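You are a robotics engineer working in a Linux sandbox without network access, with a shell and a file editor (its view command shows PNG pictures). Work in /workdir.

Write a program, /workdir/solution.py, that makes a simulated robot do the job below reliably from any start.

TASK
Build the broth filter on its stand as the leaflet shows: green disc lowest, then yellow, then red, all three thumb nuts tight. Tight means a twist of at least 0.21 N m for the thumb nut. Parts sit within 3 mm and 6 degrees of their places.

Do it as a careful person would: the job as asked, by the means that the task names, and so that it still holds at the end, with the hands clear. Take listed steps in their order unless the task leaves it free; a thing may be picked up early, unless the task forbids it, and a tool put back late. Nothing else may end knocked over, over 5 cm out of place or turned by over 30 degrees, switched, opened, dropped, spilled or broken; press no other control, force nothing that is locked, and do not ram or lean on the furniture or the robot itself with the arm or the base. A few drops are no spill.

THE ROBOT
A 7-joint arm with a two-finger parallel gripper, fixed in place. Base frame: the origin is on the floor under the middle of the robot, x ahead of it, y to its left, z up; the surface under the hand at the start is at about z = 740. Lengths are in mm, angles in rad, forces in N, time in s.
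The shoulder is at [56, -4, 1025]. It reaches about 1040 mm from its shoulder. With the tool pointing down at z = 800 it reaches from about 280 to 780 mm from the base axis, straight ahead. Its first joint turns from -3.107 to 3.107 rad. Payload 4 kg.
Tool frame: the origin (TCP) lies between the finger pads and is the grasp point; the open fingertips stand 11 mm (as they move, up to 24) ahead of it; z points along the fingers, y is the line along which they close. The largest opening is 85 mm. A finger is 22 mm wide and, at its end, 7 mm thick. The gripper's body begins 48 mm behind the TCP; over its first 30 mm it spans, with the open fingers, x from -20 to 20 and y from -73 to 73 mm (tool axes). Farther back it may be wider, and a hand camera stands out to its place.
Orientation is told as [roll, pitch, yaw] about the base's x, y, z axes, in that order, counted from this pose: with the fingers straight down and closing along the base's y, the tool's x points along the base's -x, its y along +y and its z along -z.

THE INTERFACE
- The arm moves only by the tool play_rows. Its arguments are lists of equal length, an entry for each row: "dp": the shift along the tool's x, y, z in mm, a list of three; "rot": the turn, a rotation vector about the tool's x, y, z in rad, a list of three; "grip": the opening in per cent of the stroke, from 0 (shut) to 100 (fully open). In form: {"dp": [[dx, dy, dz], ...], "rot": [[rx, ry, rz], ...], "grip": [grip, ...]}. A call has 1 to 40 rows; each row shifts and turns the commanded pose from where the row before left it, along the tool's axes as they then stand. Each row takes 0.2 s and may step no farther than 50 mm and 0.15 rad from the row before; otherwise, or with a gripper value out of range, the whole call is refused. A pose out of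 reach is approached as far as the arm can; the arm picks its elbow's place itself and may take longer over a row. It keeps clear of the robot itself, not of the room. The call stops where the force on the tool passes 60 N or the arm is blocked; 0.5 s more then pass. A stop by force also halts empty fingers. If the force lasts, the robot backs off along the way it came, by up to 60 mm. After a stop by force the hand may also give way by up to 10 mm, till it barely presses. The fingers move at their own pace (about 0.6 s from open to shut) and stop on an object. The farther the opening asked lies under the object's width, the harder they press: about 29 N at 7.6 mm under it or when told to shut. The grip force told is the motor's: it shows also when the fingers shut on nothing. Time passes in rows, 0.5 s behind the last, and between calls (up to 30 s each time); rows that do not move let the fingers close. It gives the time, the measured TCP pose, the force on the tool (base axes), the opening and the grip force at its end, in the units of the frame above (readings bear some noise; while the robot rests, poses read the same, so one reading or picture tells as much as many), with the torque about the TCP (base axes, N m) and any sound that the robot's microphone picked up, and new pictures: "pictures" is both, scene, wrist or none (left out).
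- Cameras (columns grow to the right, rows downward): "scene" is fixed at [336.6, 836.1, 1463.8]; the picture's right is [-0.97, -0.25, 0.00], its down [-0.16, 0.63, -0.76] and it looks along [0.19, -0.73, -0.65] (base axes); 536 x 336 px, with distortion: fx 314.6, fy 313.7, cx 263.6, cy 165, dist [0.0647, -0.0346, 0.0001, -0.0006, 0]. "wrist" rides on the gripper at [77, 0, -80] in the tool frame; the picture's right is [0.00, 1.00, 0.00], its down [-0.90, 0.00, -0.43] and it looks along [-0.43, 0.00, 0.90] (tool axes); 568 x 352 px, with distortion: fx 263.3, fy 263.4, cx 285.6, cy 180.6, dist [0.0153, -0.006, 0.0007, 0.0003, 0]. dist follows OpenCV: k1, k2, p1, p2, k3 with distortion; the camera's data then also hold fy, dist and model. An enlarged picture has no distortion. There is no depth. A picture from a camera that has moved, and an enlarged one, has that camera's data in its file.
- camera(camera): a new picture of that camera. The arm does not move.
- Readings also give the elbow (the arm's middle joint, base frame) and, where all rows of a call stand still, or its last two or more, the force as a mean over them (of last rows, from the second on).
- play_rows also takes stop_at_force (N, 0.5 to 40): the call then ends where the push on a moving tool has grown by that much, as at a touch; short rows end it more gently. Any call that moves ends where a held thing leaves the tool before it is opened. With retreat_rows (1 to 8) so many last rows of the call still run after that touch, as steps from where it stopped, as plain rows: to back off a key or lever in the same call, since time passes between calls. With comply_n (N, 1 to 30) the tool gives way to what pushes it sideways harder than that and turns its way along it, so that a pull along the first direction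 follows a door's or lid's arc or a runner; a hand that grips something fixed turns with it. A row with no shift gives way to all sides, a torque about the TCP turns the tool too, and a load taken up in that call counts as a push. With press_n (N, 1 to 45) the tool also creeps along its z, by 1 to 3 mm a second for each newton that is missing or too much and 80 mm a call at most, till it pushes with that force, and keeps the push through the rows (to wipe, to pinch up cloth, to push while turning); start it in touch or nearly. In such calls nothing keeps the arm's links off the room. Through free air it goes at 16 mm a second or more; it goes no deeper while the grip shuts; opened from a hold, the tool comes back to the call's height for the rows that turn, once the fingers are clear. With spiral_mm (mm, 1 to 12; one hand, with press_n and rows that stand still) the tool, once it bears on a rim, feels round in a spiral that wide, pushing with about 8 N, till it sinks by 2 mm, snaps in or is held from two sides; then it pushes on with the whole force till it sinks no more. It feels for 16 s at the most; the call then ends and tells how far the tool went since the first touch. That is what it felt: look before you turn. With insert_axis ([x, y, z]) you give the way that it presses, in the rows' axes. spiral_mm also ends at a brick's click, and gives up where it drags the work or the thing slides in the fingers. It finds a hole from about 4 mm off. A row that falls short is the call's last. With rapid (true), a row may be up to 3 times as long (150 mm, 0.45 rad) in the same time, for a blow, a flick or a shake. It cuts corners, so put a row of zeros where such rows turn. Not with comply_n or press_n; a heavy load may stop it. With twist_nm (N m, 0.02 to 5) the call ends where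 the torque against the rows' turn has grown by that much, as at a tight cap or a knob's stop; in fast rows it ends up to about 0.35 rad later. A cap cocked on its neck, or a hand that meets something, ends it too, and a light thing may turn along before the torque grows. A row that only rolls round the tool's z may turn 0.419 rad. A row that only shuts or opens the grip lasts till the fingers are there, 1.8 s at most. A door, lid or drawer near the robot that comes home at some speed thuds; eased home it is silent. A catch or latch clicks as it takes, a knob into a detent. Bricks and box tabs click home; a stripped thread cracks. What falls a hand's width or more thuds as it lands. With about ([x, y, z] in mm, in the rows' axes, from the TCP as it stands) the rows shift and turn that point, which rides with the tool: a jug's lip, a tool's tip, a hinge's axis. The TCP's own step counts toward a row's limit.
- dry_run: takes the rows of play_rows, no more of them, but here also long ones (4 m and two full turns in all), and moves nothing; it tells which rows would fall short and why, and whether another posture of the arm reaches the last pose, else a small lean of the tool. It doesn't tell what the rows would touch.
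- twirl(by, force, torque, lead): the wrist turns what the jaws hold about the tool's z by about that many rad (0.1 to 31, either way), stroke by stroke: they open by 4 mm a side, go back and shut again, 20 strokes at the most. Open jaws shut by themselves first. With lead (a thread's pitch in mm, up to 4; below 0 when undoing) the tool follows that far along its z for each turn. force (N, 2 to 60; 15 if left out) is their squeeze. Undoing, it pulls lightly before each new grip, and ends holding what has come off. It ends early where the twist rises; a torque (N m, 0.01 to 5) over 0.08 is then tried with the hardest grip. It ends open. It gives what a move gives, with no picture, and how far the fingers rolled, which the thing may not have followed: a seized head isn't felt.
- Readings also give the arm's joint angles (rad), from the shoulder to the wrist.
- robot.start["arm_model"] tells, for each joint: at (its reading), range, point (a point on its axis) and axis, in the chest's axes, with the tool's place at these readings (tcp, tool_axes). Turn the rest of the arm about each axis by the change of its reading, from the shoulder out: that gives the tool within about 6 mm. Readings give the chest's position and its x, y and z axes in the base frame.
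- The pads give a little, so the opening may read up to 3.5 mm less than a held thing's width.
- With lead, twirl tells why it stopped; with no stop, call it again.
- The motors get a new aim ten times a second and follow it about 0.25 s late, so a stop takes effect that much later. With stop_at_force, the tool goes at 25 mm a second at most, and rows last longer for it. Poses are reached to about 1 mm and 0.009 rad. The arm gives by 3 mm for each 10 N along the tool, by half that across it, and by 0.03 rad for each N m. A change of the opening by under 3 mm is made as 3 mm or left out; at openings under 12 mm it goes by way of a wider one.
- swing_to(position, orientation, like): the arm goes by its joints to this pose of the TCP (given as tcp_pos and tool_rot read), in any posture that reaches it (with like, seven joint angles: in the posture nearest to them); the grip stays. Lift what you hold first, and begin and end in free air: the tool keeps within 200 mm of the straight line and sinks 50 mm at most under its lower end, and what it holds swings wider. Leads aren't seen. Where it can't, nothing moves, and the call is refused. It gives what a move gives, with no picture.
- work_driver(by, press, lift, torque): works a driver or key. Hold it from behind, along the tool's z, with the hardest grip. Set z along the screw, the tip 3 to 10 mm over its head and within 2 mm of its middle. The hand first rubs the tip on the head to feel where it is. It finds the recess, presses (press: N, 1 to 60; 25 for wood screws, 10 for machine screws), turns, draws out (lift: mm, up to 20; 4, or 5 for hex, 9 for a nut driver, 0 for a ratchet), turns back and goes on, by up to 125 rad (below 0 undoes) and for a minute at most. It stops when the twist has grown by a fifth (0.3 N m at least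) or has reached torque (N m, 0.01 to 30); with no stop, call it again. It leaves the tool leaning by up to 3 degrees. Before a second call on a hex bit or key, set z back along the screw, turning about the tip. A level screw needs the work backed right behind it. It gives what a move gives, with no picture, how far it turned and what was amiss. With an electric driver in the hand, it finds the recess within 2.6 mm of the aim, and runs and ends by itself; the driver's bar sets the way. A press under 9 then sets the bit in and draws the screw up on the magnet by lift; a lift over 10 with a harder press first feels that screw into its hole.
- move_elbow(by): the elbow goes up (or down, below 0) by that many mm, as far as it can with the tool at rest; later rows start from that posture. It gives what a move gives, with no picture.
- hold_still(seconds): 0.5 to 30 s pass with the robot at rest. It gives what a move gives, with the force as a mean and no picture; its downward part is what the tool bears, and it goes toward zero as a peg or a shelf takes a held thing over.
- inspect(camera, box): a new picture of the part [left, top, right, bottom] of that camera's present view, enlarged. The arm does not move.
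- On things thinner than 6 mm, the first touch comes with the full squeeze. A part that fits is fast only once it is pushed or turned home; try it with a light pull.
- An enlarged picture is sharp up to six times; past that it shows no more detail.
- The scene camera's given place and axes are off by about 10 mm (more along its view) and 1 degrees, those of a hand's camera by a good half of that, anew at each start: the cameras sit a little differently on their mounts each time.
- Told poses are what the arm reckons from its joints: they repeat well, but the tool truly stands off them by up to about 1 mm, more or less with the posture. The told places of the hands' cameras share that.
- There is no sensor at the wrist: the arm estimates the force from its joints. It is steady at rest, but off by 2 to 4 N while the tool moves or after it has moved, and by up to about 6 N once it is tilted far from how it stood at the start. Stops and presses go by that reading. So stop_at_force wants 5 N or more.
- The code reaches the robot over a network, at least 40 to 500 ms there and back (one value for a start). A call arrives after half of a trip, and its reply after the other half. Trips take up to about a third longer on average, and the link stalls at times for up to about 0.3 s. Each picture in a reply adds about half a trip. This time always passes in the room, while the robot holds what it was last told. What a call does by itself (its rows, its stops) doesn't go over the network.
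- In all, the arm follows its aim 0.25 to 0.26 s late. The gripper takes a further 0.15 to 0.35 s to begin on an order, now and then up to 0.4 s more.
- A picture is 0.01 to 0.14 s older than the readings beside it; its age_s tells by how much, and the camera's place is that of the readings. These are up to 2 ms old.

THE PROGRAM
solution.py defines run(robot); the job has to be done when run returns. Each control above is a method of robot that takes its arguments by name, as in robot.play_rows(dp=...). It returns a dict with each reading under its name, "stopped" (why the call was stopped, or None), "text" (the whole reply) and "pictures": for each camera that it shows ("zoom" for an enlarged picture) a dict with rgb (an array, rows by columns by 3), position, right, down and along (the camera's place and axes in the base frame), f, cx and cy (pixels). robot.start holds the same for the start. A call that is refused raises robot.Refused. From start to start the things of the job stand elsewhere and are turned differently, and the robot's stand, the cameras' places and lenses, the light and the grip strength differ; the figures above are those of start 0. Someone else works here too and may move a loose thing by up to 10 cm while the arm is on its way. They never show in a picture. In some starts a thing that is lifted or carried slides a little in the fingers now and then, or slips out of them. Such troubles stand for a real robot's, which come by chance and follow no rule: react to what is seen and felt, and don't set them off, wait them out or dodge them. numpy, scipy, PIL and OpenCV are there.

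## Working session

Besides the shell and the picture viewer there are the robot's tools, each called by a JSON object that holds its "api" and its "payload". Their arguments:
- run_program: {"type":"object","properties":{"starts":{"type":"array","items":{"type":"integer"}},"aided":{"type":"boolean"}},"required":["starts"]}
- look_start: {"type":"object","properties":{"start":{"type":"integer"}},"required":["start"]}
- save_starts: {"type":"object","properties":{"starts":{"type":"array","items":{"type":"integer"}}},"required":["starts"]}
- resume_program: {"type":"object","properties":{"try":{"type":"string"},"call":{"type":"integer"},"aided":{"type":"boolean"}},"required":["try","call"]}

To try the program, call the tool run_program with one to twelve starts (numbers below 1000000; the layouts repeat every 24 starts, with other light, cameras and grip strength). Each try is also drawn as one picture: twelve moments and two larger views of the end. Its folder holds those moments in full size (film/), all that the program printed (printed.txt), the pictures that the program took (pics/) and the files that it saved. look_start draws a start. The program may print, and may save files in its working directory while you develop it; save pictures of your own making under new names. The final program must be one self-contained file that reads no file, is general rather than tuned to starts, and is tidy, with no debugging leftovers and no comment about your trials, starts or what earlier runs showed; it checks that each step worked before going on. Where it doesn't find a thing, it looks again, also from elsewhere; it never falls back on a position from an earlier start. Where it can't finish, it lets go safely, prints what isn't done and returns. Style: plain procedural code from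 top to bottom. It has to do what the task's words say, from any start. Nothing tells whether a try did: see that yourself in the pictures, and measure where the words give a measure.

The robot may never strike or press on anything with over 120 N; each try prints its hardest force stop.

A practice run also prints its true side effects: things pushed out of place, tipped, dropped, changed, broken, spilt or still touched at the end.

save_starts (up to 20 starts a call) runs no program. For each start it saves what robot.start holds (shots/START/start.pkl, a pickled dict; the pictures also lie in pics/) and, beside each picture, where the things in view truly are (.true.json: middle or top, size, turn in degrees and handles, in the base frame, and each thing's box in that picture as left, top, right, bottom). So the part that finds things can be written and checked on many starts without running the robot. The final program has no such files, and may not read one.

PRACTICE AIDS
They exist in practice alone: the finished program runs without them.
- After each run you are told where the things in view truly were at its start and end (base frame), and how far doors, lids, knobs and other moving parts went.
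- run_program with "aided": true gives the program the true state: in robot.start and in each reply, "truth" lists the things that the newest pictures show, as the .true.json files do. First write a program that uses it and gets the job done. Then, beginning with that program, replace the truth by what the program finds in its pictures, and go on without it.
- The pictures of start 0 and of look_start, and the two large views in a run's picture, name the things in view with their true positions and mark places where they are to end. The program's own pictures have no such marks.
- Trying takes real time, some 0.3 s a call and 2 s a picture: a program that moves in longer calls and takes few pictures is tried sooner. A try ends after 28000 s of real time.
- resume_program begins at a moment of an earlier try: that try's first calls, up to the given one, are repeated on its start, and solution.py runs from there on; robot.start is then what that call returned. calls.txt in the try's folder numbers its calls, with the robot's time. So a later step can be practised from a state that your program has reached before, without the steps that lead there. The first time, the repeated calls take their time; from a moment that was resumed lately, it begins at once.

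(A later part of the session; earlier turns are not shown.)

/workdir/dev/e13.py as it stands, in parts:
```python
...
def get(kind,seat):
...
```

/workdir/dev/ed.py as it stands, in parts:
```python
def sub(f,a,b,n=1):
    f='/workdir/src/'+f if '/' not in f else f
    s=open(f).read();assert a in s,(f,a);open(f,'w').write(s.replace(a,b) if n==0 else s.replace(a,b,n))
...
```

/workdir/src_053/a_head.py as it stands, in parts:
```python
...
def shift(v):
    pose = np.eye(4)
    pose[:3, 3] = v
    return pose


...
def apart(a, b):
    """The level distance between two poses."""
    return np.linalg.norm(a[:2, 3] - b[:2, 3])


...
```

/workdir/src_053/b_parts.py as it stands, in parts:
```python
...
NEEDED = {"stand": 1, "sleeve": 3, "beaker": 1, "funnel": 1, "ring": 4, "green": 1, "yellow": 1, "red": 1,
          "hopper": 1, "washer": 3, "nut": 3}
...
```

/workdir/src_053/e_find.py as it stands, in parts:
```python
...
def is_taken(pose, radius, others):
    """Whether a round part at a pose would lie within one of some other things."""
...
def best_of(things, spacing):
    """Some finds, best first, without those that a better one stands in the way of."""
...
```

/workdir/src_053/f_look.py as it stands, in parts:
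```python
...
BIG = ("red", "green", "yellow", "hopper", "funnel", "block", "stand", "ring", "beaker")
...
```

```bash
cd /workdir && ls && wc -l src/*.py && cat src/f_look.py
```

```text
build.sh
dev
final_044.py
mk.sh
mont.py
pics
runs
shots
solution.py
src
src_043
src_046
src_051
src_053
start0
   109 src/a_head.py
   105 src/b_parts.py
   359 src/c_arm.py
   285 src/d_see.py
   422 src/e_find.py
   293 src/f_look.py
   220 src/g_grasp.py
   336 src/h_skills.py
   118 src/i_nuts.py
   173 src/z_run.py
  2420 total


# ---------------------------------------------------------------- looking round

FAN_STEP = np.radians(20)
SURE, LEAST_CERTAINTY = 0.43, {"sleeve": 0.33, "beaker": 0.31, "funnel": 0.36}
BIG = ("red", "green", "yellow", "hopper", "funnel", "block", "stand", "ring", "beaker")


def azimuth_of(point):
    return np.arctan2(point[1] - now.shoulder[1], point[0] - now.shoulder[0])


def widen_area(things):
    """Adds things to the area that is known to be table, and to the one that is free of walls."""
    now.spread = np.vstack([now.spread] + [apply(t.pose, SHAPES[t.kind].cloud)[::3, :2] for t in things])
    base = circle(220, 0, 12)[:, :2] + now.shoulder[:2]
    now.table, now.area = ConvexHull(now.spread).equations, ConvexHull(np.vstack([now.spread, base])).equations


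def overview_pose(azimuth):
    out = apply(turn(Z * azimuth), X * 430)
    return shift(now.shoulder * [1, 1, 0] + out + Z * (TABLE + 400)) @ hand_axes(azimuth, 0.54)


def outlooks(target, distances, count, lowest=0.0):
    """Safe tool poses from which the camera sees a point, from ways as different as may be."""
    points, options = obstacles(), []
    for distance in distances:
        for swivel in np.radians([0, 45, -45, 85, -85, 120, -120]):
            for pitch in (0.44, 0.7, 0.15):
                axes = hand_axes(azimuth_of(target) + swivel, pitch)
                pose = shift(target - apply(axes @ CAMERA, [0, -0.1 * distance, distance])) @ axes
                q = posture(pose)
                if (q is not None and pose[2, 3] > lowest and overhang(pose, now.gap) < 30
                        and clearance(pose, now.gap, points, q, load_points()) > 35):
                    options.append(pose)
    chosen = options[:1]
    while chosen and len(chosen) < min(count, len(options)):
        chosen.append(max(options, key=lambda p: min(np.linalg.norm(turn_between(p, c)) for c in chosen)))
    return sorted(chosen, key=lambda p: posture(p)[6])


def landmarks(view):
    """Rough places of the things in a photo that are the easiest to see."""
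    middle, found = point_under(view, view.centre, TABLE), []
    fine, coarse = chart_of([view], middle, 600, 3.0), chart_of([view], middle, 600, 6.0)
    for kind in ("red", "green", "yellow", "hopper", "funnel", "ring", "block"):
        chart, least = coarse if kind == "block" else fine, 1.18 if kind in ("ring", "block") else 0.5
        for score, pose in candidates(chart, kind, 0, least)[:6]:
            pose = home_in([view], kind, pose, np.eye(4), [3, 3, 0, 0, 0, 0.03])[0]
            if 250 < np.linalg.norm(pose[:2, 3]) < 980 and certainty(view, kind, pose) > 0.33:
                found.append(loose(kind, pose, worth=score))
    return found


def sweep():
    """Photos from above, over as wide a fan as the things that they show, and wider while some are missing."""
    views, seen, visited, wanted = [], [], [], [round(azimuth_of(now.pose[:3, 3]) / FAN_STEP)]
    while wanted:
        visited.append(min(wanted, key=lambda k: abs(k * FAN_STEP - azimuth_of(now.pose[:3, 3]))))
        for _ in visits([overview_pose(visited[-1] * FAN_STEP)]):
            views.append(photo())
            seen += landmarks(views[-1])
        marks = []
        for kind in sorted({mark.kind for mark in seen}):
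            marks += [mark for mark in best_of(seen, 45) if mark.kind == kind][:NEEDED.get(kind, 1)]
        steps = [azimuth_of(mark.pose[:3, 3]) / FAN_STEP for mark in marks] or [1]
        right = min(steps) - 0.4 - all(mark.kind != "block" for mark in marks)
        wanted = [k for k in range(-5, 6) if right < k < max(steps) + 0.4 + (len(marks) < 8) and k not in visited]
    return views, marks


def align_camera(views, marks):
    """Corrects the camera's place on the hand so that all views agree on where some things are."""
    sightings, tops = [], [Z * (SHAPES[mark.kind].height - 9) for mark in marks]
    for (i, mark), view in product(enumerate(marks), views):
        if in_sight(view, apply(mark.pose, SHAPES[mark.kind].cloud)).mean() > 0.9:
            pose, quality = fit_standing([view], mark.kind, mark.pose, 14 if mark.kind == "rods" else 28)
            if quality > 0.35:
                sightings.append((i, view, project(view, apply(pose, tops[i]))))

    def errors(unknowns):
        now.mount = shift(unknowns[:3]) @ turn(unknowns[3:6] / 500)
        places = [apply(m.pose, top) + [*moved, 0] for m, top, moved in zip(marks, tops, unknowns[6:].reshape(-1, 2))]
        return np.concatenate([(project(view, places[i]) - pixel) * now.lens.focal / view.focal
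                               for i, view, pixel in sightings] + [unknowns[:6] / [12, 12, 24, 12, 12, 12], unknowns / 99])

    errors(least_squares(errors, np.zeros(6 + 2 * len(marks)), loss="soft_l1", f_scale=0.4).x)
    now.doubt = 1.5


def take_stock(views, kinds, middle, reach, floor=0.0):
    """Adds the things of some kinds that are still missing and that the views show round a place."""
    for kind in kinds:
        if missing(kind):
            chart = chart_of(views, middle, reach, 5.0 if kind in ("stand", "block") else 2.0)
            now.things += spot(chart, kind, now.things, missing(kind), floor)


def set_stand(pose):
    """Notes where the stand is, with all that sits on it."""
    now.stand.pose = pose
    for thing in now.things:
        if thing.seat is not None:
            thing.pose = pose @ thing.seat


def stand_views():
    return [look_at("stand", now.stand.pose, 8) for _ in visits(outlooks(apply(now.stand.pose, Z * 215), (270, 240, 320), 4))]


def study_stand(views):
    """Measures the stand in views from several sides, and with it the camera's place once more."""
    if not views:
        raise Trouble("the stand cannot be looked at")
    pose, _ = fit_standing(views, "stand", now.stand.pose, 20)
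    for _ in range(3):
        pose, quality = fit(views, "stand", pose, [2, 2, 0, 0.001, 0.001, 0.02], None, [1, 1, 1] + [0.003] * 3)
    if quality < 0.25:
        raise Trouble("the stand could not be measured")
    set_stand(pose)


def look_at(kind, pose, margin):
    return close_up(apply(pose, SHAPES[kind].cloud), margin)


def missing(kind):
    return NEEDED.get(kind, 1) - len(things_of(kind))


def proposals(view, kind):
    """Where a photo may show a missing part, likeliest first."""
    small = size_of(kind) < 30
    places = [point for score, point in strangers(view, kind) if score > (0.08 if small else 0.015)][:14 if small else 6]
    if kind in BIG:
        chart = chart_of([view], point_under(view, view.centre, TABLE), 400, 2.0)
        if kind in COLOURS:
            share = np.nan_to_num(band(chart, COLOURS[kind], 35, 0, 36))
            places = [pose[:3, 3] for _, pose in peaks_of(chart, share, 0 * share, 50, 0.12, 35)
                      if strayed_by(pose[:3, 3]) < 250][:3] + places
        elif kind == "beaker":
            places = lying_beakers(view)[:2] + places
        places = [middle_of(kind, thing.pose) for thing in spot(chart, kind, now.things, 2)] + places
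    return places


def sleeves_in(view):
    """The sleeves that a photo may show besides the known ones, standing or lying."""
    chart = chart_of([view], point_under(view, view.centre, TABLE), 400, 2.0)
    standing = [thing for floor in (BLOCK_TOP, 0.0) for thing in spot(chart, "sleeve", now.things, 2, floor)]
    finds = best_of(standing, 14) + [loose("sleeve", pose) for pose in lying_sleeves(view)[:3]]
    return [thing for thing in finds if not is_known("sleeve", thing.pose, now.things + now.mirages)]


def parts_in(view, kinds, places):
    """The missing parts of some kinds that a photo shows, lying anyhow, each checked in an enlarged picture."""
    now.table_tone, finds = np.median(np.log(view.rgb[::4, ::4].reshape(-1, 3) + 6.0), axis=0), []
    for point in list(places) + proposals(view, kinds[0]):
        wanted = [kind for kind in kinds if missing(kind) > sum(t.kind == kind and t.worth > SURE for t in finds)]
        if wanted and not any(np.linalg.norm(middle_of(t.kind, t.pose) - point) < 1.5 * size_of(t.kind) for t in finds):
            reach = 6 + 0.6 * size_of(wanted[0])
            zoom = close_up(point[None], reach + size_of(wanted[0]) + 6)
            matches = [(kind, *match(zoom, kind, point, reach)) for kind in wanted]
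            matches = [m for m in matches if m[2] > LEAST_CERTAINTY.get(m[0], SURE) and has_its_colour(view, m[0], m[1])
                       and not is_known(m[0], m[1], now.things + now.mirages + finds)]
            if matches:
                kind, pose, worth = max(matches, key=lambda m: m[2])
                finds.append(loose(kind, pose, worth=worth))
    return sorted(finds, key=lambda thing: -thing.worth)[:sum(map(missing, kinds))]


def confirm(thing):
    """Looks at a find from a second side. Tells whether it shows there as well."""
    if thing.kind == "sleeve" and tilt_of(thing.pose) > 1:
        return any(is_known("sleeve", pose, [thing], 22) and abs(pose[:3, 2] @ thing.pose[:3, 2]) > 0.95
                   for pose in lying_sleeves(photo()))
    kind, view = thing.kind, tinted(look_at(thing.kind, thing.pose, 14), thing.kind)
    tilting = 0 if abs(thing.pose[2, 2]) > 0.9999 else 0.06
    pose = best_shift(view, kind, thing.pose, 8)
    pose = home_in([view], kind, pose, np.eye(4), [1, 1, 0, tilting, tilting, 0.02 + tilting])[0]
    thing.pose = between(thing.pose, pose, [0.5])[0]
    return certainty(view, kind, pose) > LEAST_CERTAINTY.get(kind, SURE)


def search(kinds, places):
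    """Adds the missing things of some kinds that are seen from here and then again from other sides."""
    finds, seen = sleeves_in(photo()) if kinds == ("sleeve",) else parts_in(photo(), kinds, places), []
    if not finds:
        return
    middle = np.mean([thing.pose[:3, 3] for thing in finds], axis=0)
    others = sorted(outlooks(middle, (400, 460, 340), 4, TABLE + 200), key=lambda other: 20 * np.linalg.norm(
        turn_between(now.pose, other)) - min(apart(other @ CAMERA, now.pose @ CAMERA), 220))
    for _ in visits(others[:2]):
        shown = [confirm(thing) for thing in finds]
        seen, finds = seen + list(compress(finds, shown)), list(compress(finds, np.logical_not(shown)))
        if all(sum(other.kind == t.kind for other in seen) >= missing(t.kind) for t in finds):
            break
    for thing in seen:
        if missing(thing.kind) and not is_known(thing.kind, thing.pose, now.things):
            now.things.append(thing)
            if (tilt_of(thing.pose) < 0.01 and thing.kind not in BIG) or study(thing):
                widen_area([thing])
            else:
                dismiss(thing)


def study(thing):
    """Measures a thing that lies anyhow in close views from several sides. Tells whether it is there."""
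    kind, middle = thing.kind, middle_of(thing.kind, thing.pose)
    views = [tinted(close_up(middle[None], size_of(kind) + 20), kind) for _ in visits(outlooks(middle, (230, 280, 340), 3))]
    if not views:
        return True
    guesses = [thing.pose] + [match(view, kind, middle, 12)[0] for view in views]
    for spreads in ([4, 4, 4, 0.1, 0.1, 0.1], [1.5, 1.5, 1.5, 0.05, 0.05, 0.05]):
        fits = sorted((home_in(views, kind, guess, np.eye(4), spreads) for guess in guesses), key=lambda one: -one[1])
        guesses = [pose for pose, _ in fits[:2]] + [flipped(kind, fits[0][0])] * (kind not in SYMMETRIC)
    pose, score = fit(views, kind, guesses[0], [1, 1, 1, 0.03, 0.03, 0.03])[0], fits[0][1]
    level = [home_in(views, kind, levelled(kind, guess), np.eye(4), [3, 3, 0, 0, 0, 0.08], floor)
             for guess in guesses + [thing.pose] for floor in floors_at(middle_of(kind, pose), 7)]
    pose, _ = max([(pose, score - 0.04)] + level, key=lambda one: one[1])
    thing.pose = flipped(kind, pose) if kind in SYMMETRIC and pose[2, 2] < -0.01 else pose
    return (np.mean([certainty(view, kind, pose) for view in views]) > (0.38 if size_of(kind) < 30 else 0.255)
            and rested(kind, pose, TABLE)[2, 3] < pose[2, 3] + 6)


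def is_known(kind, pose, things, within=14):
    middle = middle_of(kind, pose)
    return any(np.linalg.norm(middle - middle_of(t.kind, t.pose)) < within for t in things if t.kind in NEEDED)


def hunt(kinds, sides):
    """Looks for missing parts round where one was last seen, and then from so many sides at all other places."""
    kind = kinds[0]
    near = now.last_seen.get(kind, (things_of("block") + [now.stand])[0].pose[:3, 3])
    grid = np.stack(np.meshgrid(np.arange(-700, 900, 200.0), np.arange(-800, 900, 200.0), [TABLE]), -1).reshape(-1, 3)
    grid = grid[cKDTree(now.spread).query(grid[:, :2])[0] < 120]
    targets = [near] + sorted(grid, key=lambda point: np.linalg.norm(point - near)) * (sides > 0)
    tops = [middle_of(t.kind, t.pose)[2] + SHAPES[t.kind].height / 2 for t in now.things
            if t.seat is not None and apart(t.pose, now.stand.pose) < 20]
    places = [now.stand.pose[:3, 3] * [1, 1, 0] + Z * (max(tops) - 3)] if tops and kind in BIG else []
    before = len(now.things)
    for number, target in enumerate(targets):
        on_stand = places if number == 0 and apart(shift(near), now.stand.pose) < 130 else []
        for _ in visits(outlooks(target, (400, 460, 340), sides if number else 3, TABLE + 200)):
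            search(kinds, on_stand)
            if not any(missing(kind) for kind in kinds):
                break
        if len(now.things) > before:
            return True
    return False


def find_stand():
    """Measures the stand anew, and looks for it round its place if it has been moved."""
    try:
        return study_stand(stand_views())
    except Trouble:
        views = [photo() for _ in visits(outlooks(now.stand.pose[:3, 3], (520, 480), 3, TABLE + 340))]
    for view in views:
        view.covers = []
    for found in spot(chart_of(views, now.stand.pose[:3, 3], 300, 5.0), "stand", [], 1):
        set_stand(found.pose)
    study_stand(stand_views())


def survey():
    """Finds the things on the table and calibrates the hand's camera on them."""
    move(shift(Z * max(0, TABLE + 400 - now.pose[2, 3])) @ now.pose)
    now.things, now.mount, now.doubt = [], np.eye(4), 10.0
    swing(overview_pose(round(azimuth_of(now.pose[:3, 3]) / FAN_STEP) * FAN_STEP))
    views, marks = sweep()
    if len(marks) < 4:
        raise Trouble("the parts were not found")
    widen_area(marks)
    middle = np.mean([mark.pose[:3, 3] for mark in marks], axis=0)
    views += [photo() for _ in visits(outlooks(middle, (480, 440), 3, TABLE + 320))]
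    align_camera(views, [mark for mark in marks if mark.kind in SYMMETRIC])
    take_stock(views, BIG, middle, 660)
    widen_area(now.things)
    if not things_of("stand"):
        raise Trouble("the stand was not found")
    now.stand = things_of("stand")[0]
    near = stand_views()
    align_camera(views + near, [t for t in now.things if t.kind in SYMMETRIC] + [loose("rods", now.stand.pose)])
    study_stand(near)
    for block in things_of("block"):
        near = [photo() for _ in visits(outlooks(block.pose[:3, 3], (400, 460), 3, TABLE + 200))]
        take_stock(near or views, ["sleeve"], block.pose[:3, 3], 130, BLOCK_TOP)
    for kinds in [(kind,) for kind in BIG + ("sleeve",) if kind in GRIPS] + [("washer", "nut")]:
        while any(missing(kind) for kind in kinds) and hunt(kinds, 1):
            pass
```

```bash
cd /workdir && cat src/a_head.py src/z_run.py && grep -n "^def " src/e_find.py && sed -n '/^def spot/,/^def /p;/^def best_of/,/^def /p;/^def candidates/,/^def /p' src/e_find.py && cat dev/ed.py mk.sh build.sh
```

```text
"""Builds the broth filter on its stand, in the order of the leaflet.

Lengths are in mm, angles in rad, forces in N. A pose is a 4 x 4 matrix in the base frame.
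A part's own frame lies in the middle of its underside, with z up along its axis.
"""
from collections import Counter
from contextlib import suppress
from itertools import chain, compress, product
from types import SimpleNamespace as Record

import cv2
import numpy as np
from scipy.optimize import least_squares
from scipy.spatial import ConvexHull, cKDTree
from scipy.spatial.transform import Rotation

X, Y, Z = np.eye(3)
TABLE = 740.0
CRUISING = TABLE + 190
ROD_CIRCLE, ROD_TOP, PLATE_TOP, RECESS_FLOOR = 76.0, 268.0, 24.0, 18.0
BLOCK, BLOCK_TOP = (164.0, 124.0), 12.0
RODS = [ROD_CIRCLE * np.array([np.cos(a), np.sin(a), 0.0]) for a in np.radians([0, 120, 240])]
STROKE = 85.0

# All that the program knows at the moment: the arm's readings, the things, what is held.
now = Record()


class Trouble(Exception):
    """A step did not work out."""


class NoWay(Trouble):
    """The arm cannot get to a pose."""


class NotFound(Trouble):
    """A part is seen nowhere on the table."""


# ---------------------------------------------------------------- poses

def unit(v):
    return v / np.maximum(np.linalg.norm(v, axis=-1, keepdims=True), 1e-9)


def shift(v):
    pose = np.eye(4)
    pose[:3, 3] = v
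    return pose


def turn(rotvec):
    pose = np.eye(4)
    pose[:3, :3] = cv2.Rodrigues(np.asarray(rotvec, float))[0]
    return pose


def turn_between(a, b):
    """The rotation vector, in the axes of pose a, that turns it into pose b."""
    return Rotation.from_matrix(a[:3, :3].T @ b[:3, :3]).as_rotvec()


def apply(pose, points):
    return np.asarray(points, float) @ pose[:3, :3].T + pose[:3, 3]


def inverse(pose):
    return np.linalg.inv(pose)


def heading_of(pose):
    return np.arctan2(pose[1, 0], pose[0, 0])


def tilt_of(pose):
    return np.arccos(np.clip(pose[2, 2], -1, 1))


def apart(a, b):
    """The level distance between two poses."""
    return np.linalg.norm(a[:2, 3] - b[:2, 3])


def is_near(a, b, within):
    """Whether two poses agree within so many mm, and in their turn within as many hundredths of a rad."""
    return max(np.linalg.norm(a[:3, 3] - b[:3, 3]), 100 * np.linalg.norm(turn_between(a, b))) < within


def hand_axes(heading, pitch=0.0):
    """Fingers down and the camera's side toward heading; a pitch over 0 raises that side."""
    return turn(Z * heading) @ turn(X * np.pi) @ turn(Y * pitch)


def between(a, b, shares):
    """Poses on the straight way from a to b."""
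    move, rotvec = b[:3, 3] - a[:3, 3], turn_between(a, b)
    return [shift(move * s) @ a @ turn(rotvec * s) for s in shares]


def beyond(hull, points):
    """How far points lie outside a level outline, which is given by the equations of its sides."""
    return (points[..., :2] @ hull[:, :2].T + hull[:, 2]).max(-1)


def circle(radius, height, count):
    a = np.arange(count) * 2 * np.pi / count
    return np.stack([radius * np.cos(a), radius * np.sin(a), np.full(count, float(height))], 1)



# ---------------------------------------------------------------- the job

def begin(robot):
    vars(now).clear()
    now.robot, now.things, now.last_seen, now.held, now.in_hand = robot, [], {}, None, None
    now.mount, now.doubt, now.slopes, now.opening = np.eye(4), 10.0, [], STROKE
    now.mirages, now.stand_checked, now.reseatings, now.sides = [], False, 0, 1
    now.spread, now.area = np.zeros((0, 2)), np.array([[1.0, 0, -2000]])
    note(robot.start)
    learn_arm(robot.start)
    now.lens = view_of(robot.start["pictures"]["wrist"])


def steps():
    """The parts in the order of the leaflet, each with its seat in the stand's frame."""
    order = [("sleeve", rod + Z * PLATE_TOP) for rod in RODS] + [("beaker", Z * RECESS_FLOOR)]
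    level = PLATE_TOP + 85
    for kind in ("funnel", "green", "yellow", "red"):
        order += [(kind, Z * level), ("ring", Z * (level + 18.3))]
        level += 29
    order.append(("hopper", Z * level))
    order += [("washer", rod + Z * (level + 21.3)) for rod in RODS] + [("nut", rod + Z * NUT_SEAT) for rod in RODS]
    return [(kind, shift(place)) for kind, place in order]


def steps_left():
    def is_done(kind, seat):
        return any(t.seat is not None and apart(t.seat, seat) < 5 and abs(t.seat[2, 3] - seat[2, 3]) < 20
                   for t in things_of(kind))

    return [(kind, seat) for kind, seat in steps() if not is_done(kind, seat)]


def lies_high(thing):
    """Whether a thing lies loose on what is built so far."""
    return thing.seat is None and thing is not now.held and thing.pose[2, 3] > TABLE + 70


def topmost(thing):
    """The loose part that lies on a thing, or else the thing itself."""
    middle, top = middle_of(thing.kind, thing.pose), apply(thing.pose, SHAPES[thing.kind].cloud)[:, 2].max()
    for other in now.things:
        if other.kind in GRIPS and other.seat is None and middle_of(other.kind, other.pose)[2] > middle[2] + 4:
            points = apply(other.pose, SHAPES[other.kind].cloud)
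            over = np.linalg.norm((points - middle)[:, :2], axis=1) < SHAPES[thing.kind].bodies[0].outline[:, 0].max()
            if over.any() and points[over, 2].max() > top:
                return other
    return thing


def take(kind, seat):
    """Gets a part of a kind into the fingers, so that it can be seated. What lies on it is put aside."""
    for _ in range(6):
        if not any(thing.seat is None for thing in things_of(kind)) and not hunt((kind,), now.sides):
            now.mirages, now.sides = [], 3
            raise NotFound(f"no {kind} was found")
        thing = topmost(min((t for t in things_of(kind) if t.seat is None),
                            key=lambda t: (not lies_high(t), apart(t.pose, shift(now.shoulder)) + 300 * len(t.tried))))
        if pick(thing, seat if thing.kind == kind else dict(steps())[thing.kind]) and thing.kind == kind:
            return
        if now.held is not None:
            set_down()
    raise Trouble(f"the {kind} could not be taken in a way that serves")


def put(seat):
    """Seats the held thing and checks that it is there."""
    thing, seat = now.held, seat_held(seat)
    if thing.kind == "nut":
        start_nut(seat)
        run_down(thing)
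        return leave_nut()
    let_go()
    thing.seat, thing.pose = seat, now.stand.pose @ seat
    if not check_seated(thing, True):
        raise Trouble(f"the {thing.kind} is not seen on its seat")


def look_round(place):
    """Checks the loose things round a place, and looks for all that have gone where they were last seen."""
    near = [t for t in now.things if t.kind in GRIPS and t.seat is None and t is not now.held
            and apart(t.pose, place) < 150 and not lies_high(t)]
    for _ in visits(outlooks(place[:3, 3] * [1, 1, 0] + Z * TABLE, (400, 460, 340), 3, TABLE + 200) if near else ()):
        near = [thing for thing in near if not sight(thing, 6)]
        if not near:
            break
    for thing in near:
        forget(thing)
    for kind in GRIPS:
        if missing(kind):
            hunt((kind,), 0)


def recover(kind, seat, mishaps):
    """Gets clear after a mishap at a step, and takes in how things are now."""
    place = now.pose
    back_off()
    if now.held is not None and (mishaps % 2 == 0 or now.held.kind != kind):
        set_down()
    if apart(place, now.stand.pose) < 200:
        lost_there = missing(kind) and kind in now.last_seen and apart(shift(now.last_seen[kind]), now.stand.pose @ seat) < 30
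        find_stand()
        now.stand_checked = True
        if lost_there and kind != "nut":
            now.things.append(loose(kind, now.stand.pose @ seat))
            now.things[-1].seat = seat
            check_seated(now.things[-1])
        elif kind in STACKED + ("hopper",) and not missing(kind) and not any(map(lies_high, now.things)):
            check_seated(stack()[0])
    look_round(place)


def build():
    """Does the steps of the leaflet that are left, with new attempts after mishaps, and tightens the nuts."""
    mishaps, failed = Counter(), False
    while True:
        left = steps_left()
        kind, seat = (left or steps()[-1:])[0]
        try:
            if failed:
                failed = False
                recover(kind, seat, mishaps[len(left)])
            elif not left:
                return tighten()
            else:
                if now.held is not None and now.held.kind != kind:
                    set_down()
                if now.held is None:
                    take(kind, seat)
                put(seat)
                now.stand_checked = False
        except Trouble as trouble:
            print(f"{kind}: {trouble}; trying again.")
            failed = True
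            mishaps[len(steps_left())] += 5 if isinstance(trouble, NotFound) else 1
            if max(mishaps.values()) > 9:
                raise


def prepare():
    """Surveys the table, and after a mishap gets clear and does so again."""
    for attempts_left in (2, 1, 0):
        try:
            return survey()
        except Trouble as trouble:
            if not attempts_left:
                raise
            print(f"{trouble}; looking again.")
            back_off()


def withdraw():
    """Puts down what is held and takes the hand clear of everything."""
    try:
        back_off()
        if now.held is not None:
            set_down()
        travel(overview_pose(azimuth_of(now.pose[:3, 3])))
    except (Trouble, now.robot.Refused) as trouble:
        print(f"The hand could not be parked: {trouble}.")


def run(robot):
    begin(robot)
    try:
        prepare()
        build()
        print("The filter is built and all three nuts are tight.")
    except (Trouble, robot.Refused) as trouble:
        print(f"Stopped: {trouble}. Not done: {''.join(kind + ', ' for kind, _ in steps_left())}tightening the nuts.")
    withdraw()
12:def layers_of(view):
27:def chart_of(views, middle, reach, step):
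34:def laid(chart, layer, height):
48:def offsets_of(chart, reach):
54:def mean_under(chart, layer, height, stencil):
63:def band(chart, layer, height, inner, outer):
70:def edge_field(chart, height):
78:def rim(chart, height, radius):
86:def bar(chart, height):
106:def gleam(chart, height):
123:def three_ears(chart, ear):
134:def oblong(chart, layer, height, length, width):
148:def likeness(chart, kind, floor):
184:def peaks_of(chart, score, heading, spacing, least, floor):
192:def candidates(chart, kind, floor=0.0, least=0.5):
199:def best_views(views, kind, pose, count):
207:def fit_standing(views, kind, pose, reach):
219:def is_taken(pose, radius, others):
236:def spot(chart, kind, known, count, floor=0.0):
255:def best_of(things, spacing):
270:def size_of(kind):
274:def flipped(kind, pose):
279:def levelled(kind, pose):
285:def point_under(view, pixel, height):
291:def floors_at(point, within=24):
306:def rests_on(floor, kind, pose):
311:def unexplained(view, but=None):
322:def strayed_by(point):
329:def lying_sleeves(view):
338:def lying_beakers(view):
347:def strangers(view, kind):
366:def colour_at(view, points):
375:def has_its_colour(view, kind, pose):
386:def tinted(view, kind):
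398:def match(view, kind, point, reach):
def candidates(chart, kind, floor=0.0, least=0.5):
    """The likeliest places of a kind of part, best first, as (likeness, pose)."""
    score, heading = likeness(chart, kind, floor)
    chart.laid = {}
    return peaks_of(chart, score, heading, 18 if kind == "sleeve" else 50, least, floor)


def best_views(views, kind, pose, count):
def spot(chart, kind, known, count, floor=0.0):
    """Up to count upright things of a kind that a chart shows besides the known ones, on the table or the block."""
    block, found = [thing for thing in known if thing.kind == "block"], []
    for score, pose in candidates(chart, kind, floor):
        if (not 250 < np.linalg.norm(pose[:2, 3]) < 980 or is_taken(pose, 9 if kind == "sleeve" else 30, known)
                or (floor and not is_taken(shift(-Z * floor) @ pose, 0, block))):
            continue
        for guess in [pose @ turn(Z * half) @ shift(-X * 15) for half in (0, np.pi)] if kind == "stand" else [pose]:
            views = best_views(chart.views, kind, guess, 3)
            guess, quality = fit_standing(views, kind, guess, 2 * chart.step + 2)
            if kind == "stand":
                trials = np.array([shift([x, y, 0]) @ guess for x in range(-6, 7, 2) for y in range(-6, 7, 2)])
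                quality = np.mean([edge_scores(view, "rods", guess, trials, 1).max() for view in views]) + quality / 4
            found.append(loose(kind, guess, worth=score * quality))
        if len(found) >= count + 4:
            break
    return best_of([thing for thing in found if thing.worth > 0.33], 14)[:count]


def best_of(things, spacing):
def best_of(things, spacing):
    """Some finds, best first, without those that a better one stands in the way of."""
    chosen = []
    for thing in sorted(things, key=lambda thing: -thing.worth):
        if not is_taken(thing.pose, spacing, chosen):
            chosen.append(thing)
    return chosen


# ---------------------------------------------------------------- finding things that lie anyhow

TILTS = {"sleeve": (0, 90), "beaker": (0, 20, 90, 160, 180), "nut": (0, 30, 60, 90, 120, 150, 180),
         "hopper": (0, 20, 100, 160, 180), "funnel": (0, 20, 100, 160, 180)}


def size_of(kind):
def sub(f,a,b,n=1):
    f='/workdir/src/'+f if '/' not in f else f
    s=open(f).read();assert a in s,(f,a);open(f,'w').write(s.replace(a,b) if n==0 else s.replace(a,b,n))
def redef(f,name,code):
    "replace top-level function name with code"
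    import re
    f='/workdir/src/'+f if '/' not in f else f
    s=open(f).read();i=s.index('def '+name+'(')
    m=re.search(r'\n\n\n(?=\S)',s[i:]);j=i+m.start() if m else len(s.rstrip('\n'))
    code=code.strip('\n')
    open(f,'w').write(s[:i]+code+s[j:] if code else s[:i].rstrip('\n')+s[j:])
#!/bin/bash
# mk.sh file 'A=..;B=..'  -> dev build with overrides
cd /workdir; echo "$2" | tr ';' '\n' > /tmp/over.py; ./build.sh dev $1 /tmp/over.py
#!/bin/bash
# build.sh            -> final solution.py ; build.sh dev [experiment files] -> with hooks
cd /workdir
if [ "$1" = dev ]; then shift; cat src/*.py dev/hook.py "$@" > solution.py; else cat src/*.py > solution.py; fi
python -c "import ast;ast.parse(open('solution.py').read())" && wc -l solution.py
```

```bash
cd /workdir && cat > /tmp/e.py <<'EOF'
exec(open('/workdir/dev/ed.py').read())
sub('e_find.py','''def spot(chart, kind, known, count, floor=0.0):''','''def is_stray(kind, pose, others):
    """Whether what looks like the sleeves' block lies too far from the hopper and the funnel to belong with them."""
    distances = [apart(pose, other.pose) for other in others if other.kind in ("hopper", "funnel")]
    return kind == "block" and min(distances, default=0) > 450


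def spot(chart, kind, known, count, floor=0.0):''')
sub('e_find.py','''                or (floor and not is_taken(shift(-Z * floor) @ pose, 0, block))):''','''                or is_stray(kind, pose, known) or (floor and not is_taken(shift(-Z * floor) @ pose, 0, block))):''')
sub('f_look.py','''        for kind in sorted({mark.kind for mark in seen}):
            marks += [mark for mark in best_of(seen, 45) if mark.kind == kind][:NEEDED.get(kind, 1)]
''','''        for kind in BIG:
            finds = [mark for mark in best_of(seen, 45) if mark.kind == kind and not is_stray(kind, mark.pose, marks)]
            marks += finds[:NEEDED.get(kind, 1)]
''')
EOF
python /tmp/e.py && cat dev/e12.py dev/hook.py && ./mk.sh dev/e12.py 'LAST=-1;DROPS=0'
```

```text
# full run with checkpoints and, with DROPS, deliberate drops.  RESUME: run name prefix; the checkpoint is matched by pose
RESUME=None
LAST=99
DROPS=1
import glob,os
_print=print
def print(*a):
    _print(f'#{now.robot.n}',*a);DETAIL.append('!! '+' '.join(map(str,a)))
_match=match
def match(view,kind,point,reach):
    p,s=_match(view,kind,point,reach);MATCH.append((now.robot.n,kind,point,p,s));return p,s
MATCH=[]
_confirm=confirm
def confirm(thing):
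    ok=_confirm(thing);FITS.append((now.robot.n,'conf',thing.kind,thing.pose,ok));DETAIL.append(f'   conf {thing.kind} {middle_of(thing.kind,thing.pose).round().tolist()} tilt {np.degrees(tilt_of(thing.pose)):.0f} {ok}');return ok
_study=study
def study(thing):
    ok=_study(thing);m=middle_of(thing.kind,thing.pose);DETAIL.append(f'   study {thing.kind} {m.round(1).tolist()} tilt {np.degrees(tilt_of(thing.pose)):.0f} {ok} true {tr(NAME.get(thing.kind,thing.kind),m)}');return ok
class Enough(Exception): pass
_take=take
def take(kind,seat):
    i=19-len(steps_left())
    if i>LAST: raise Enough()
    checkpoint(i);return _take(kind,seat)
_tighten=tighten
def tighten():
    checkpoint(19);return _tighten()
_seat_held=seat_held
DROPPED=set()
def seat_held(seat):
    i=19-len(steps_left())
    if DROPS and i not in DROPPED and i in PLAN:
        DROPPED.add(i);kind=now.held.kind
        c,s=best_seating(kind,now.grip,seat,now.in_hand,obstacles())
        bring_near(now.stand.pose@shift(Z*(entry_height(kind,s)+25))@s@inverse(now.in_hand));rows=paced(way_to(now.stand.pose@shift(Z*(entry_height(kind,s)+25))@s@inverse(now.in_hand),CRUISING),42.0)
        anywhere=RNG.random()<0.3;ok=[k for k,p in enumerate(rows) if apart(p,now.stand.pose)>(95 if anywhere else 150) and (anywhere or p[2,3]<1010)] or [0]
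        k=ok[int(RNG.random()*len(ok))]
        print(f'DROP {kind} at {rows[k][:3,3].round().tolist()}')
        rows=rows[:k+4];play(rows,[0.0]*min(k,len(rows))+[min(85,GRIPS[kind].width+12)]*(len(rows)-min(k,len(rows))))
        thing=now.held;now.held=None;thing.pose=now.pose@now.in_hand;forget(thing);raise Trouble('dropped')
    return _seat_held(seat)
def experiment(robot):
    global RNG,PLAN
    RNG=np.random.default_rng(int(abs(robot.start['tcp_pos'][0])*10));PLAN=set(RNG.choice(19,DROPS,replace=False).tolist())
    try:
        if RESUME:
            d,*found=min((np.linalg.norm(pickle.loads(b)[1]['pose'][:3,3]-robot.start['tcp_pos']),os.path.basename(os.path.dirname(path)),n) for path in glob.glob(f'/workdir/runs/{RESUME}*/ckpt.pkl') for n,b in pickle.load(open(path,'rb')).items())
            _print('resume',found,round(d,1))
            restore(robot,*found);vars(now).setdefault('reseatings',0);vars(now).setdefault('sides',1);now.table=ConvexHull(now.spread).equations;vars(now).setdefault('table_tone',np.log([140.,140,140]))
        else: begin(robot);prepare()
        build();print('DONE')
    except Enough: print('ENOUGH')
    except Trouble as e: print('STOPPED',e)
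    finally: pickle.dump(MATCH,open('match.pkl','wb'))
    withdraw()

# ================= DEV HOOKS
import pickle, time, traceback
LOG=[]
class Spy:
    def __init__(s,r): s.r=r; s.start=r.start; s.Refused=r.Refused; s.n=0; s.truth={}; s.t=0; s.last=None; s.rec('start',{},r.start)
    def rec(s,name,kw,rep):
        pics={}
        for c,p in (rep.get('pictures') or {}).items():
            p=dict(p);p['jpg']=cv2.imencode('.jpg',np.asarray(p.pop('rgb')),[1,97,cv2.IMWRITE_JPEG_SAMPLING_FACTOR,cv2.IMWRITE_JPEG_SAMPLING_FACTOR_444])[1];pics[c]=p
        LOG.append((s.n,name,kw,{k:v for k,v in rep.items() if k!='pictures'},pics))
        s.t=rep.get('time_s',s.t)
        t=rep.get('truth')
        if t is not None: s.last=t['things'] if isinstance(t,dict) else t
    def __getattr__(s,name):
        def f(**kw):
            try: rep=getattr(s.r,name)(**kw)
            except s.Refused as e:
                DETAIL.append('   REFUSED '+name+str(e)[:300]);raise
            s.n+=1;s.rec(name,kw,rep)
            if name not in('inspect','camera') and (VERBOSE or rep.get('stopped')):
                ex={k:v for k,v in kw.items() if k not in('dp','rot','grip','position','orientation','like')}
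                extra=[l for l in rep['text'].split('\n') if l.split(':')[0] not in('time_s','tcp_pos','tool_rot','contact_force','wrist_torque','finger_gap','grasp_force','joint angles','elbow','chest position','chest axes','joints allow a turn about the tool\'s z of')]
                DETAIL.append(f"   #{s.n} t{rep.get('time_s')} {name} n{len(kw.get('dp',[]))} {ex or ''} p{rep.get('tcp_pos')} F{rep.get('contact_force')} g{rep.get('finger_gap')} q3={rep['joint angles'][2]} "+' | '.join(extra))
            return rep
        return f
VERBOSE=True
def truth(name,near=None):
    L=[t for t in now.robot.last or [] if name in t['name']]
    if near is not None: L=sorted(L,key=lambda t:np.linalg.norm(np.array(t['centre'])-near))[:1]
    return [(t['centre'],t['yaw'],t['tilt']) for t in L]
def overlay(view,kind,pose,name):
    im=cv2.resize(view.rgb[...,::-1],None,fx=2,fy=2,interpolation=cv2.INTER_CUBIC)
    im=(255*(im/255.)**0.7).astype('u1')
    P,_=edges_of(kind,pose,view)
    if len(P):
        for u in project(view,apply(pose,P)): cv2.circle(im,tuple(np.round(u*2+.5).astype(int).tolist()),1,(0,0,255) if kind!='red' else (0,255,0),-1)
    cv2.imwrite(name,im,[1,88])
FITS=[];DETAIL=[]
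_fit=fit
def fit(views,kind,pose,freedom,frame=None,mount_freedom=None):
    out,q=_fit(views,kind,pose,freedom,frame,mount_freedom)
    n=now.robot.n
    FITS.append((n,kind,pose,out,q,now.mount.copy()))
    if FITPRINT: DETAIL.append(f"   fit#{n} {kind} q{q:.2f} e{edge_scores(views[0],kind,out,out[None],0.35)[0]:.2f} at {out[:3,3].round(1).tolist()} moved {(out[:3,3]-pose[:3,3]).round(1).tolist()} turn {np.degrees(turn_between(pose,out)).round(1).tolist()}")
    return out,q
FITPRINT=True
_run=globals().get('run')
def run(robot):
    t0=time.process_time()
    try: (globals().get('experiment') or _run)(Spy(robot))
    except Exception as e: print(repr(e),[f'{f.name}:{f.lineno}' for f in traceback.extract_tb(e.__traceback__)])
    print('cpu',round(time.process_time()-t0),'calls',len(LOG))
    open('detail.txt','w').write('\n'.join(DETAIL))
    pickle.dump((LOG,FITS),open('log.pkl','wb'))
CKPT={}
def checkpoint(label):
    CKPT[now.robot.n]=pickle.dumps((label,{k:v for k,v in vars(now).items() if k not in('robot','slopes')}))
    DETAIL.append(f'== {label} call {now.robot.n} t {now.robot.t}');open('detail.txt','w').write('\n'.join(DETAIL))
    pickle.dump(CKPT,open('ckpt.pkl','wb'))
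def restore(robot,run,n):
    import glob
    label,d=pickle.loads(pickle.load(open(f'/workdir/runs/{run}/ckpt.pkl','rb'))[n])
    vars(now).update(d);now.slopes=[];now.robot=robot;robot.n=n;note(robot.start);now.opening=d['opening'];return label
def tr(name,near):
    L=[t for t in now.robot.last or [] if name in t['name']]
    L=sorted(L,key=lambda t:np.linalg.norm(np.array(t['centre'])-near))[:1]
    return [(t['centre'],t['foot_top_z'],t['tilt']) for t in L]
NAME=dict(green='fine',yellow='medium',red='coarse')
2553 solution.py
```

{"api": "run_program", "payload": {"starts": [79,55,31,7], "aided": true}}

```text
start 79: the program ran to its end; ended at 141 s after 62 calls; force stops 0; side effects: none; picture: runs/054_start79/film.png
truly, at the start (base frame, mm): filter stand middle [504.0, 369.0, 874.0], turned -118.0 degrees; steel beaker middle [479.0, 577.0, 781.0], turned 135.0 degrees; funnel plate middle [545.0, 114.0, 753.0], turned 45.0 degrees; seal ring middle [181.0, 381.0, 749.0], turned 49.0 degrees; fine filter disc middle [196.0, 611.0, 753.0], turned -45.0 degrees; seal ring middle [239.0, 515.0, 749.0], turned -50.0 degrees; medium filter disc middle [316.0, 430.0, 753.0], turned 154.0 degrees; seal ring middle [71.0, 506.0, 749.0], turned -48.0 degrees; coarse filter disc middle [392.0, 246.0, 753.0], turned 145.0 degrees; seal ring middle [319.0, 631.0, 749.0], turned 51.0 degrees; filter hopper middle [665.0, 243.0, 769.0], turned -46.0 degrees; long sleeve middle [692.0, -18.0, 794.0], turned -49.0 degrees; thick washer middle [697.0, 81.0, 756.0], turned -39.0 degrees; long sleeve middle [733.0, 18.0, 794.0], turned -49.0 degrees; thick washer middle [566.0, -21.0, 744.0], turned 167.0 degrees; long sleeve middle [775.0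, 54.0, 794.0], turned -49.0 degrees
truly, at the end (base frame, mm): filter stand middle [504.0, 369.0, 874.0], turned -118.0 degrees; steel beaker middle [479.0, 577.0, 781.0], turned 135.0 degrees; funnel plate middle [545.0, 114.0, 753.0], turned 45.0 degrees; seal ring middle [181.0, 381.0, 749.0], turned 49.0 degrees; fine filter disc middle [196.0, 611.0, 753.0], turned -45.0 degrees; seal ring middle [239.0, 515.0, 749.0], turned -50.0 degrees; medium filter disc middle [316.0, 430.0, 753.0], turned 154.0 degrees; seal ring middle [71.0, 506.0, 749.0], turned -48.0 degrees; coarse filter disc middle [392.0, 246.0, 753.0], turned 145.0 degrees; seal ring middle [319.0, 631.0, 749.0], turned 51.0 degrees; filter hopper middle [665.0, 243.0, 769.0], turned -46.0 degrees; long sleeve middle [692.0, -18.0, 794.0], turned -49.0 degrees; thick washer middle [697.0, 81.0, 756.0], turned -39.0 degrees; long sleeve middle [733.0, 18.0, 794.0], turned -49.0 degrees; thick washer middle [566.0, -21.0, 744.0], turned 167.0 degrees; long sleeve middle [775.0, 54.0, 794.0], turned -49.0 degrees
#60 ENOUGH
#62 cpu 43 calls 63

start 55: the program ran to its end; ended at 126 s after 58 calls; force stops 0; side effects: none; picture: runs/054_start55/film.png
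truly, at the start (base frame, mm): filter stand middle [504.0, 369.0, 874.0], turned -118.0 degrees; steel beaker middle [479.0, 577.0, 781.0], turned 135.0 degrees; funnel plate middle [545.0, 114.0, 753.0], turned 45.0 degrees; seal ring middle [181.0, 381.0, 749.0], turned 49.0 degrees; fine filter disc middle [196.0, 611.0, 753.0], turned -45.0 degrees; seal ring middle [239.0, 515.0, 749.0], turned -50.0 degrees; medium filter disc middle [316.0, 430.0, 753.0], turned 154.0 degrees; seal ring middle [71.0, 506.0, 749.0], turned -48.0 degrees; coarse filter disc middle [392.0, 246.0, 753.0], turned 145.0 degrees; seal ring middle [319.0, 631.0, 749.0], turned 51.0 degrees; filter hopper middle [665.0, 243.0, 769.0], turned -46.0 degrees; long sleeve middle [692.0, -18.0, 794.0], turned -49.0 degrees; thick washer middle [697.0, 81.0, 756.0], turned -39.0 degrees; long sleeve middle [733.0, 18.0, 794.0], turned -49.0 degrees; thick washer middle [566.0, -21.0, 744.0], turned 167.0 degrees; long sleeve middle [775.0, 54.0, 794.0], turned -49.0 degrees
truly, at the end (base frame, mm): filter stand middle [504.0, 369.0, 874.0], turned -118.0 degrees; steel beaker middle [479.0, 577.0, 781.0], turned 135.0 degrees; funnel plate middle [545.0, 114.0, 753.0], turned 45.0 degrees; seal ring middle [181.0, 381.0, 749.0], turned 49.0 degrees; fine filter disc middle [196.0, 611.0, 753.0], turned -45.0 degrees; seal ring middle [239.0, 515.0, 749.0], turned -50.0 degrees; medium filter disc middle [316.0, 430.0, 753.0], turned 154.0 degrees; seal ring middle [71.0, 506.0, 749.0], turned -48.0 degrees; coarse filter disc middle [392.0, 246.0, 753.0], turned 145.0 degrees; seal ring middle [319.0, 631.0, 749.0], turned 51.0 degrees; filter hopper middle [665.0, 243.0, 769.0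], turned -46.0 degrees; long sleeve middle [692.0, -18.0, 794.0], turned -49.0 degrees; thick washer middle [697.0, 81.0, 756.0], turned -39.0 degrees; long sleeve middle [733.0, 18.0, 794.0], turned -49.0 degrees; thick washer middle [566.0, -21.0, 744.0], turned 167.0 degrees; long sleeve middle [775.0, 54.0, 794.0], turned -49.0 degrees
#56 ENOUGH
#58 cpu 44 calls 59

start 31: the program ran to its end; ended at 139 s after 64 calls; force stops 0; side effects: none; picture: runs/054_start31/film.png
truly, at the start (base frame, mm): filter stand middle [504.0, 369.0, 874.0], turned -118.0 degrees; steel beaker middle [479.0, 577.0, 781.0], turned 135.0 degrees; funnel plate middle [545.0, 114.0, 753.0], turned 45.0 degrees; seal ring middle [181.0, 381.0, 749.0], turned 49.0 degrees; fine filter disc middle [196.0, 611.0, 753.0], turned -45.0 degrees; seal ring middle [239.0, 515.0, 749.0], turned -50.0 degrees; medium filter disc middle [316.0, 430.0, 753.0], turned 154.0 degrees; seal ring middle [71.0, 506.0, 749.0], turned -48.0 degrees; coarse filter disc middle [392.0, 246.0, 753.0], turned 145.0 degrees; seal ring middle [319.0, 631.0, 749.0], turned 51.0 degrees; filter hopper middle [665.0, 243.0, 769.0], turned -46.0 degrees; long sleeve middle [692.0, -18.0, 794.0], turned -49.0 degrees; thick washer middle [697.0, 81.0, 756.0], turned -39.0 degrees; long sleeve middle [733.0, 18.0, 794.0], turned -49.0 degrees; thick washer middle [566.0, -21.0, 744.0], turned 167.0 degrees; long sleeve middle [775.0, 54.0, 794.0], turned -49.0 degrees
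truly, at the end (base frame, mm): filter stand middle [504.0, 369.0, 874.0], turned -118.0 degrees; steel beaker middle [479.0, 577.0, 781.0], turned 135.0 degrees; funnel plate middle [545.0, 114.0, 753.0], turned 45.0 degrees; seal ring middle [181.0, 381.0, 749.0], turned 49.0 degrees; fine filter disc middle [196.0, 611.0, 753.0], turned -45.0 degrees; seal ring middle [239.0, 515.0, 749.0], turned -50.0 degrees; medium filter disc middle [316.0, 430.0, 753.0], turned 154.0 degrees; seal ring middle [71.0, 506.0, 749.0], turned -48.0 degrees; coarse filter disc middle [392.0, 246.0, 753.0], turned 145.0 degrees; seal ring middle [319.0, 631.0, 749.0], turned 51.0 degrees; filter hopper middle [665.0, 243.0, 769.0], turned -46.0 degrees; long sleeve middle [692.0, -18.0, 794.0], turned -49.0 degrees; thick washer middle [697.0, 81.0, 756.0], turned -39.0 degrees; long sleeve middle [733.0, 18.0, 794.0], turned -49.0 degrees; thick washer middle [566.0, -21.0, 744.0], turned 167.0 degrees; long sleeve middle [775.0, 54.0, 794.0], turned -49.0 degrees
#62 ENOUGH
#64 cpu 48 calls 65

start 7: the program ran to its end; ended at 136 s after 56 calls; force stops 0; side effects: none; picture: runs/054_start7/film.png
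truly, at the start (base frame, mm): filter stand middle [504.0, 369.0, 874.0], turned -118.0 degrees; steel beaker middle [479.0, 577.0, 781.0], turned 135.0 degrees; funnel plate middle [545.0, 114.0, 753.0], turned 45.0 degrees; seal ring middle [181.0, 381.0, 749.0], turned 49.0 degrees; fine filter disc middle [196.0, 611.0, 753.0], turned -45.0 degrees; seal ring middle [239.0, 515.0, 749.0], turned -50.0 degrees; medium filter disc middle [316.0, 430.0, 753.0], turned 154.0 degrees; seal ring middle [71.0, 506.0, 749.0], turned -48.0 degrees; coarse filter disc middle [392.0, 246.0, 753.0], turned 145.0 degrees; seal ring middle [319.0, 631.0, 749.0], turned 51.0 degrees; filter hopper middle [665.0, 243.0, 769.0], turned -46.0 degrees; long sleeve middle [692.0, -18.0, 794.0], turned -49.0 degrees; thick washer middle [697.0, 81.0, 756.0], turned -39.0 degrees; long sleeve middle [733.0, 18.0, 794.0], turned -49.0 degrees; thick washer middle [566.0, -21.0, 744.0], turned 167.0 degrees; long sleeve middle [775.0, 54.0, 794.0], turned -49.0 degrees
truly, at the end (base frame, mm): filter stand middle [504.0, 369.0, 874.0], turned -118.0 degrees; steel beaker middle [479.0, 577.0, 781.0], turned 135.0 degrees; funnel plate middle [545.0, 114.0, 753.0], turned 45.0 degrees; seal ring middle [181.0, 381.0, 749.0], turned 49.0 degrees; fine filter disc middle [196.0, 611.0, 753.0], turned -45.0 degrees; seal ring middle [239.0, 515.0, 749.0], turned -50.0 degrees; medium filter disc middle [316.0, 430.0, 753.0], turned 154.0 degrees; seal ring middle [71.0, 506.0, 749.0], turned -48.0 degrees; coarse filter disc middle [392.0, 246.0, 753.0], turned 145.0 degrees; seal ring middle [319.0, 631.0, 749.0], turned 51.0 degrees; filter hopper middle [665.0, 243.0, 769.0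], turned -46.0 degrees; long sleeve middle [692.0, -18.0, 794.0], turned -49.0 degrees; thick washer middle [697.0, 81.0, 756.0], turned -39.0 degrees; long sleeve middle [733.0, 18.0, 794.0], turned -49.0 degrees; thick washer middle [566.0, -21.0, 744.0], turned 167.0 degrees; long sleeve middle [775.0, 54.0, 794.0], turned -49.0 degrees
#54 ENOUGH
#56 cpu 43 calls 57
```

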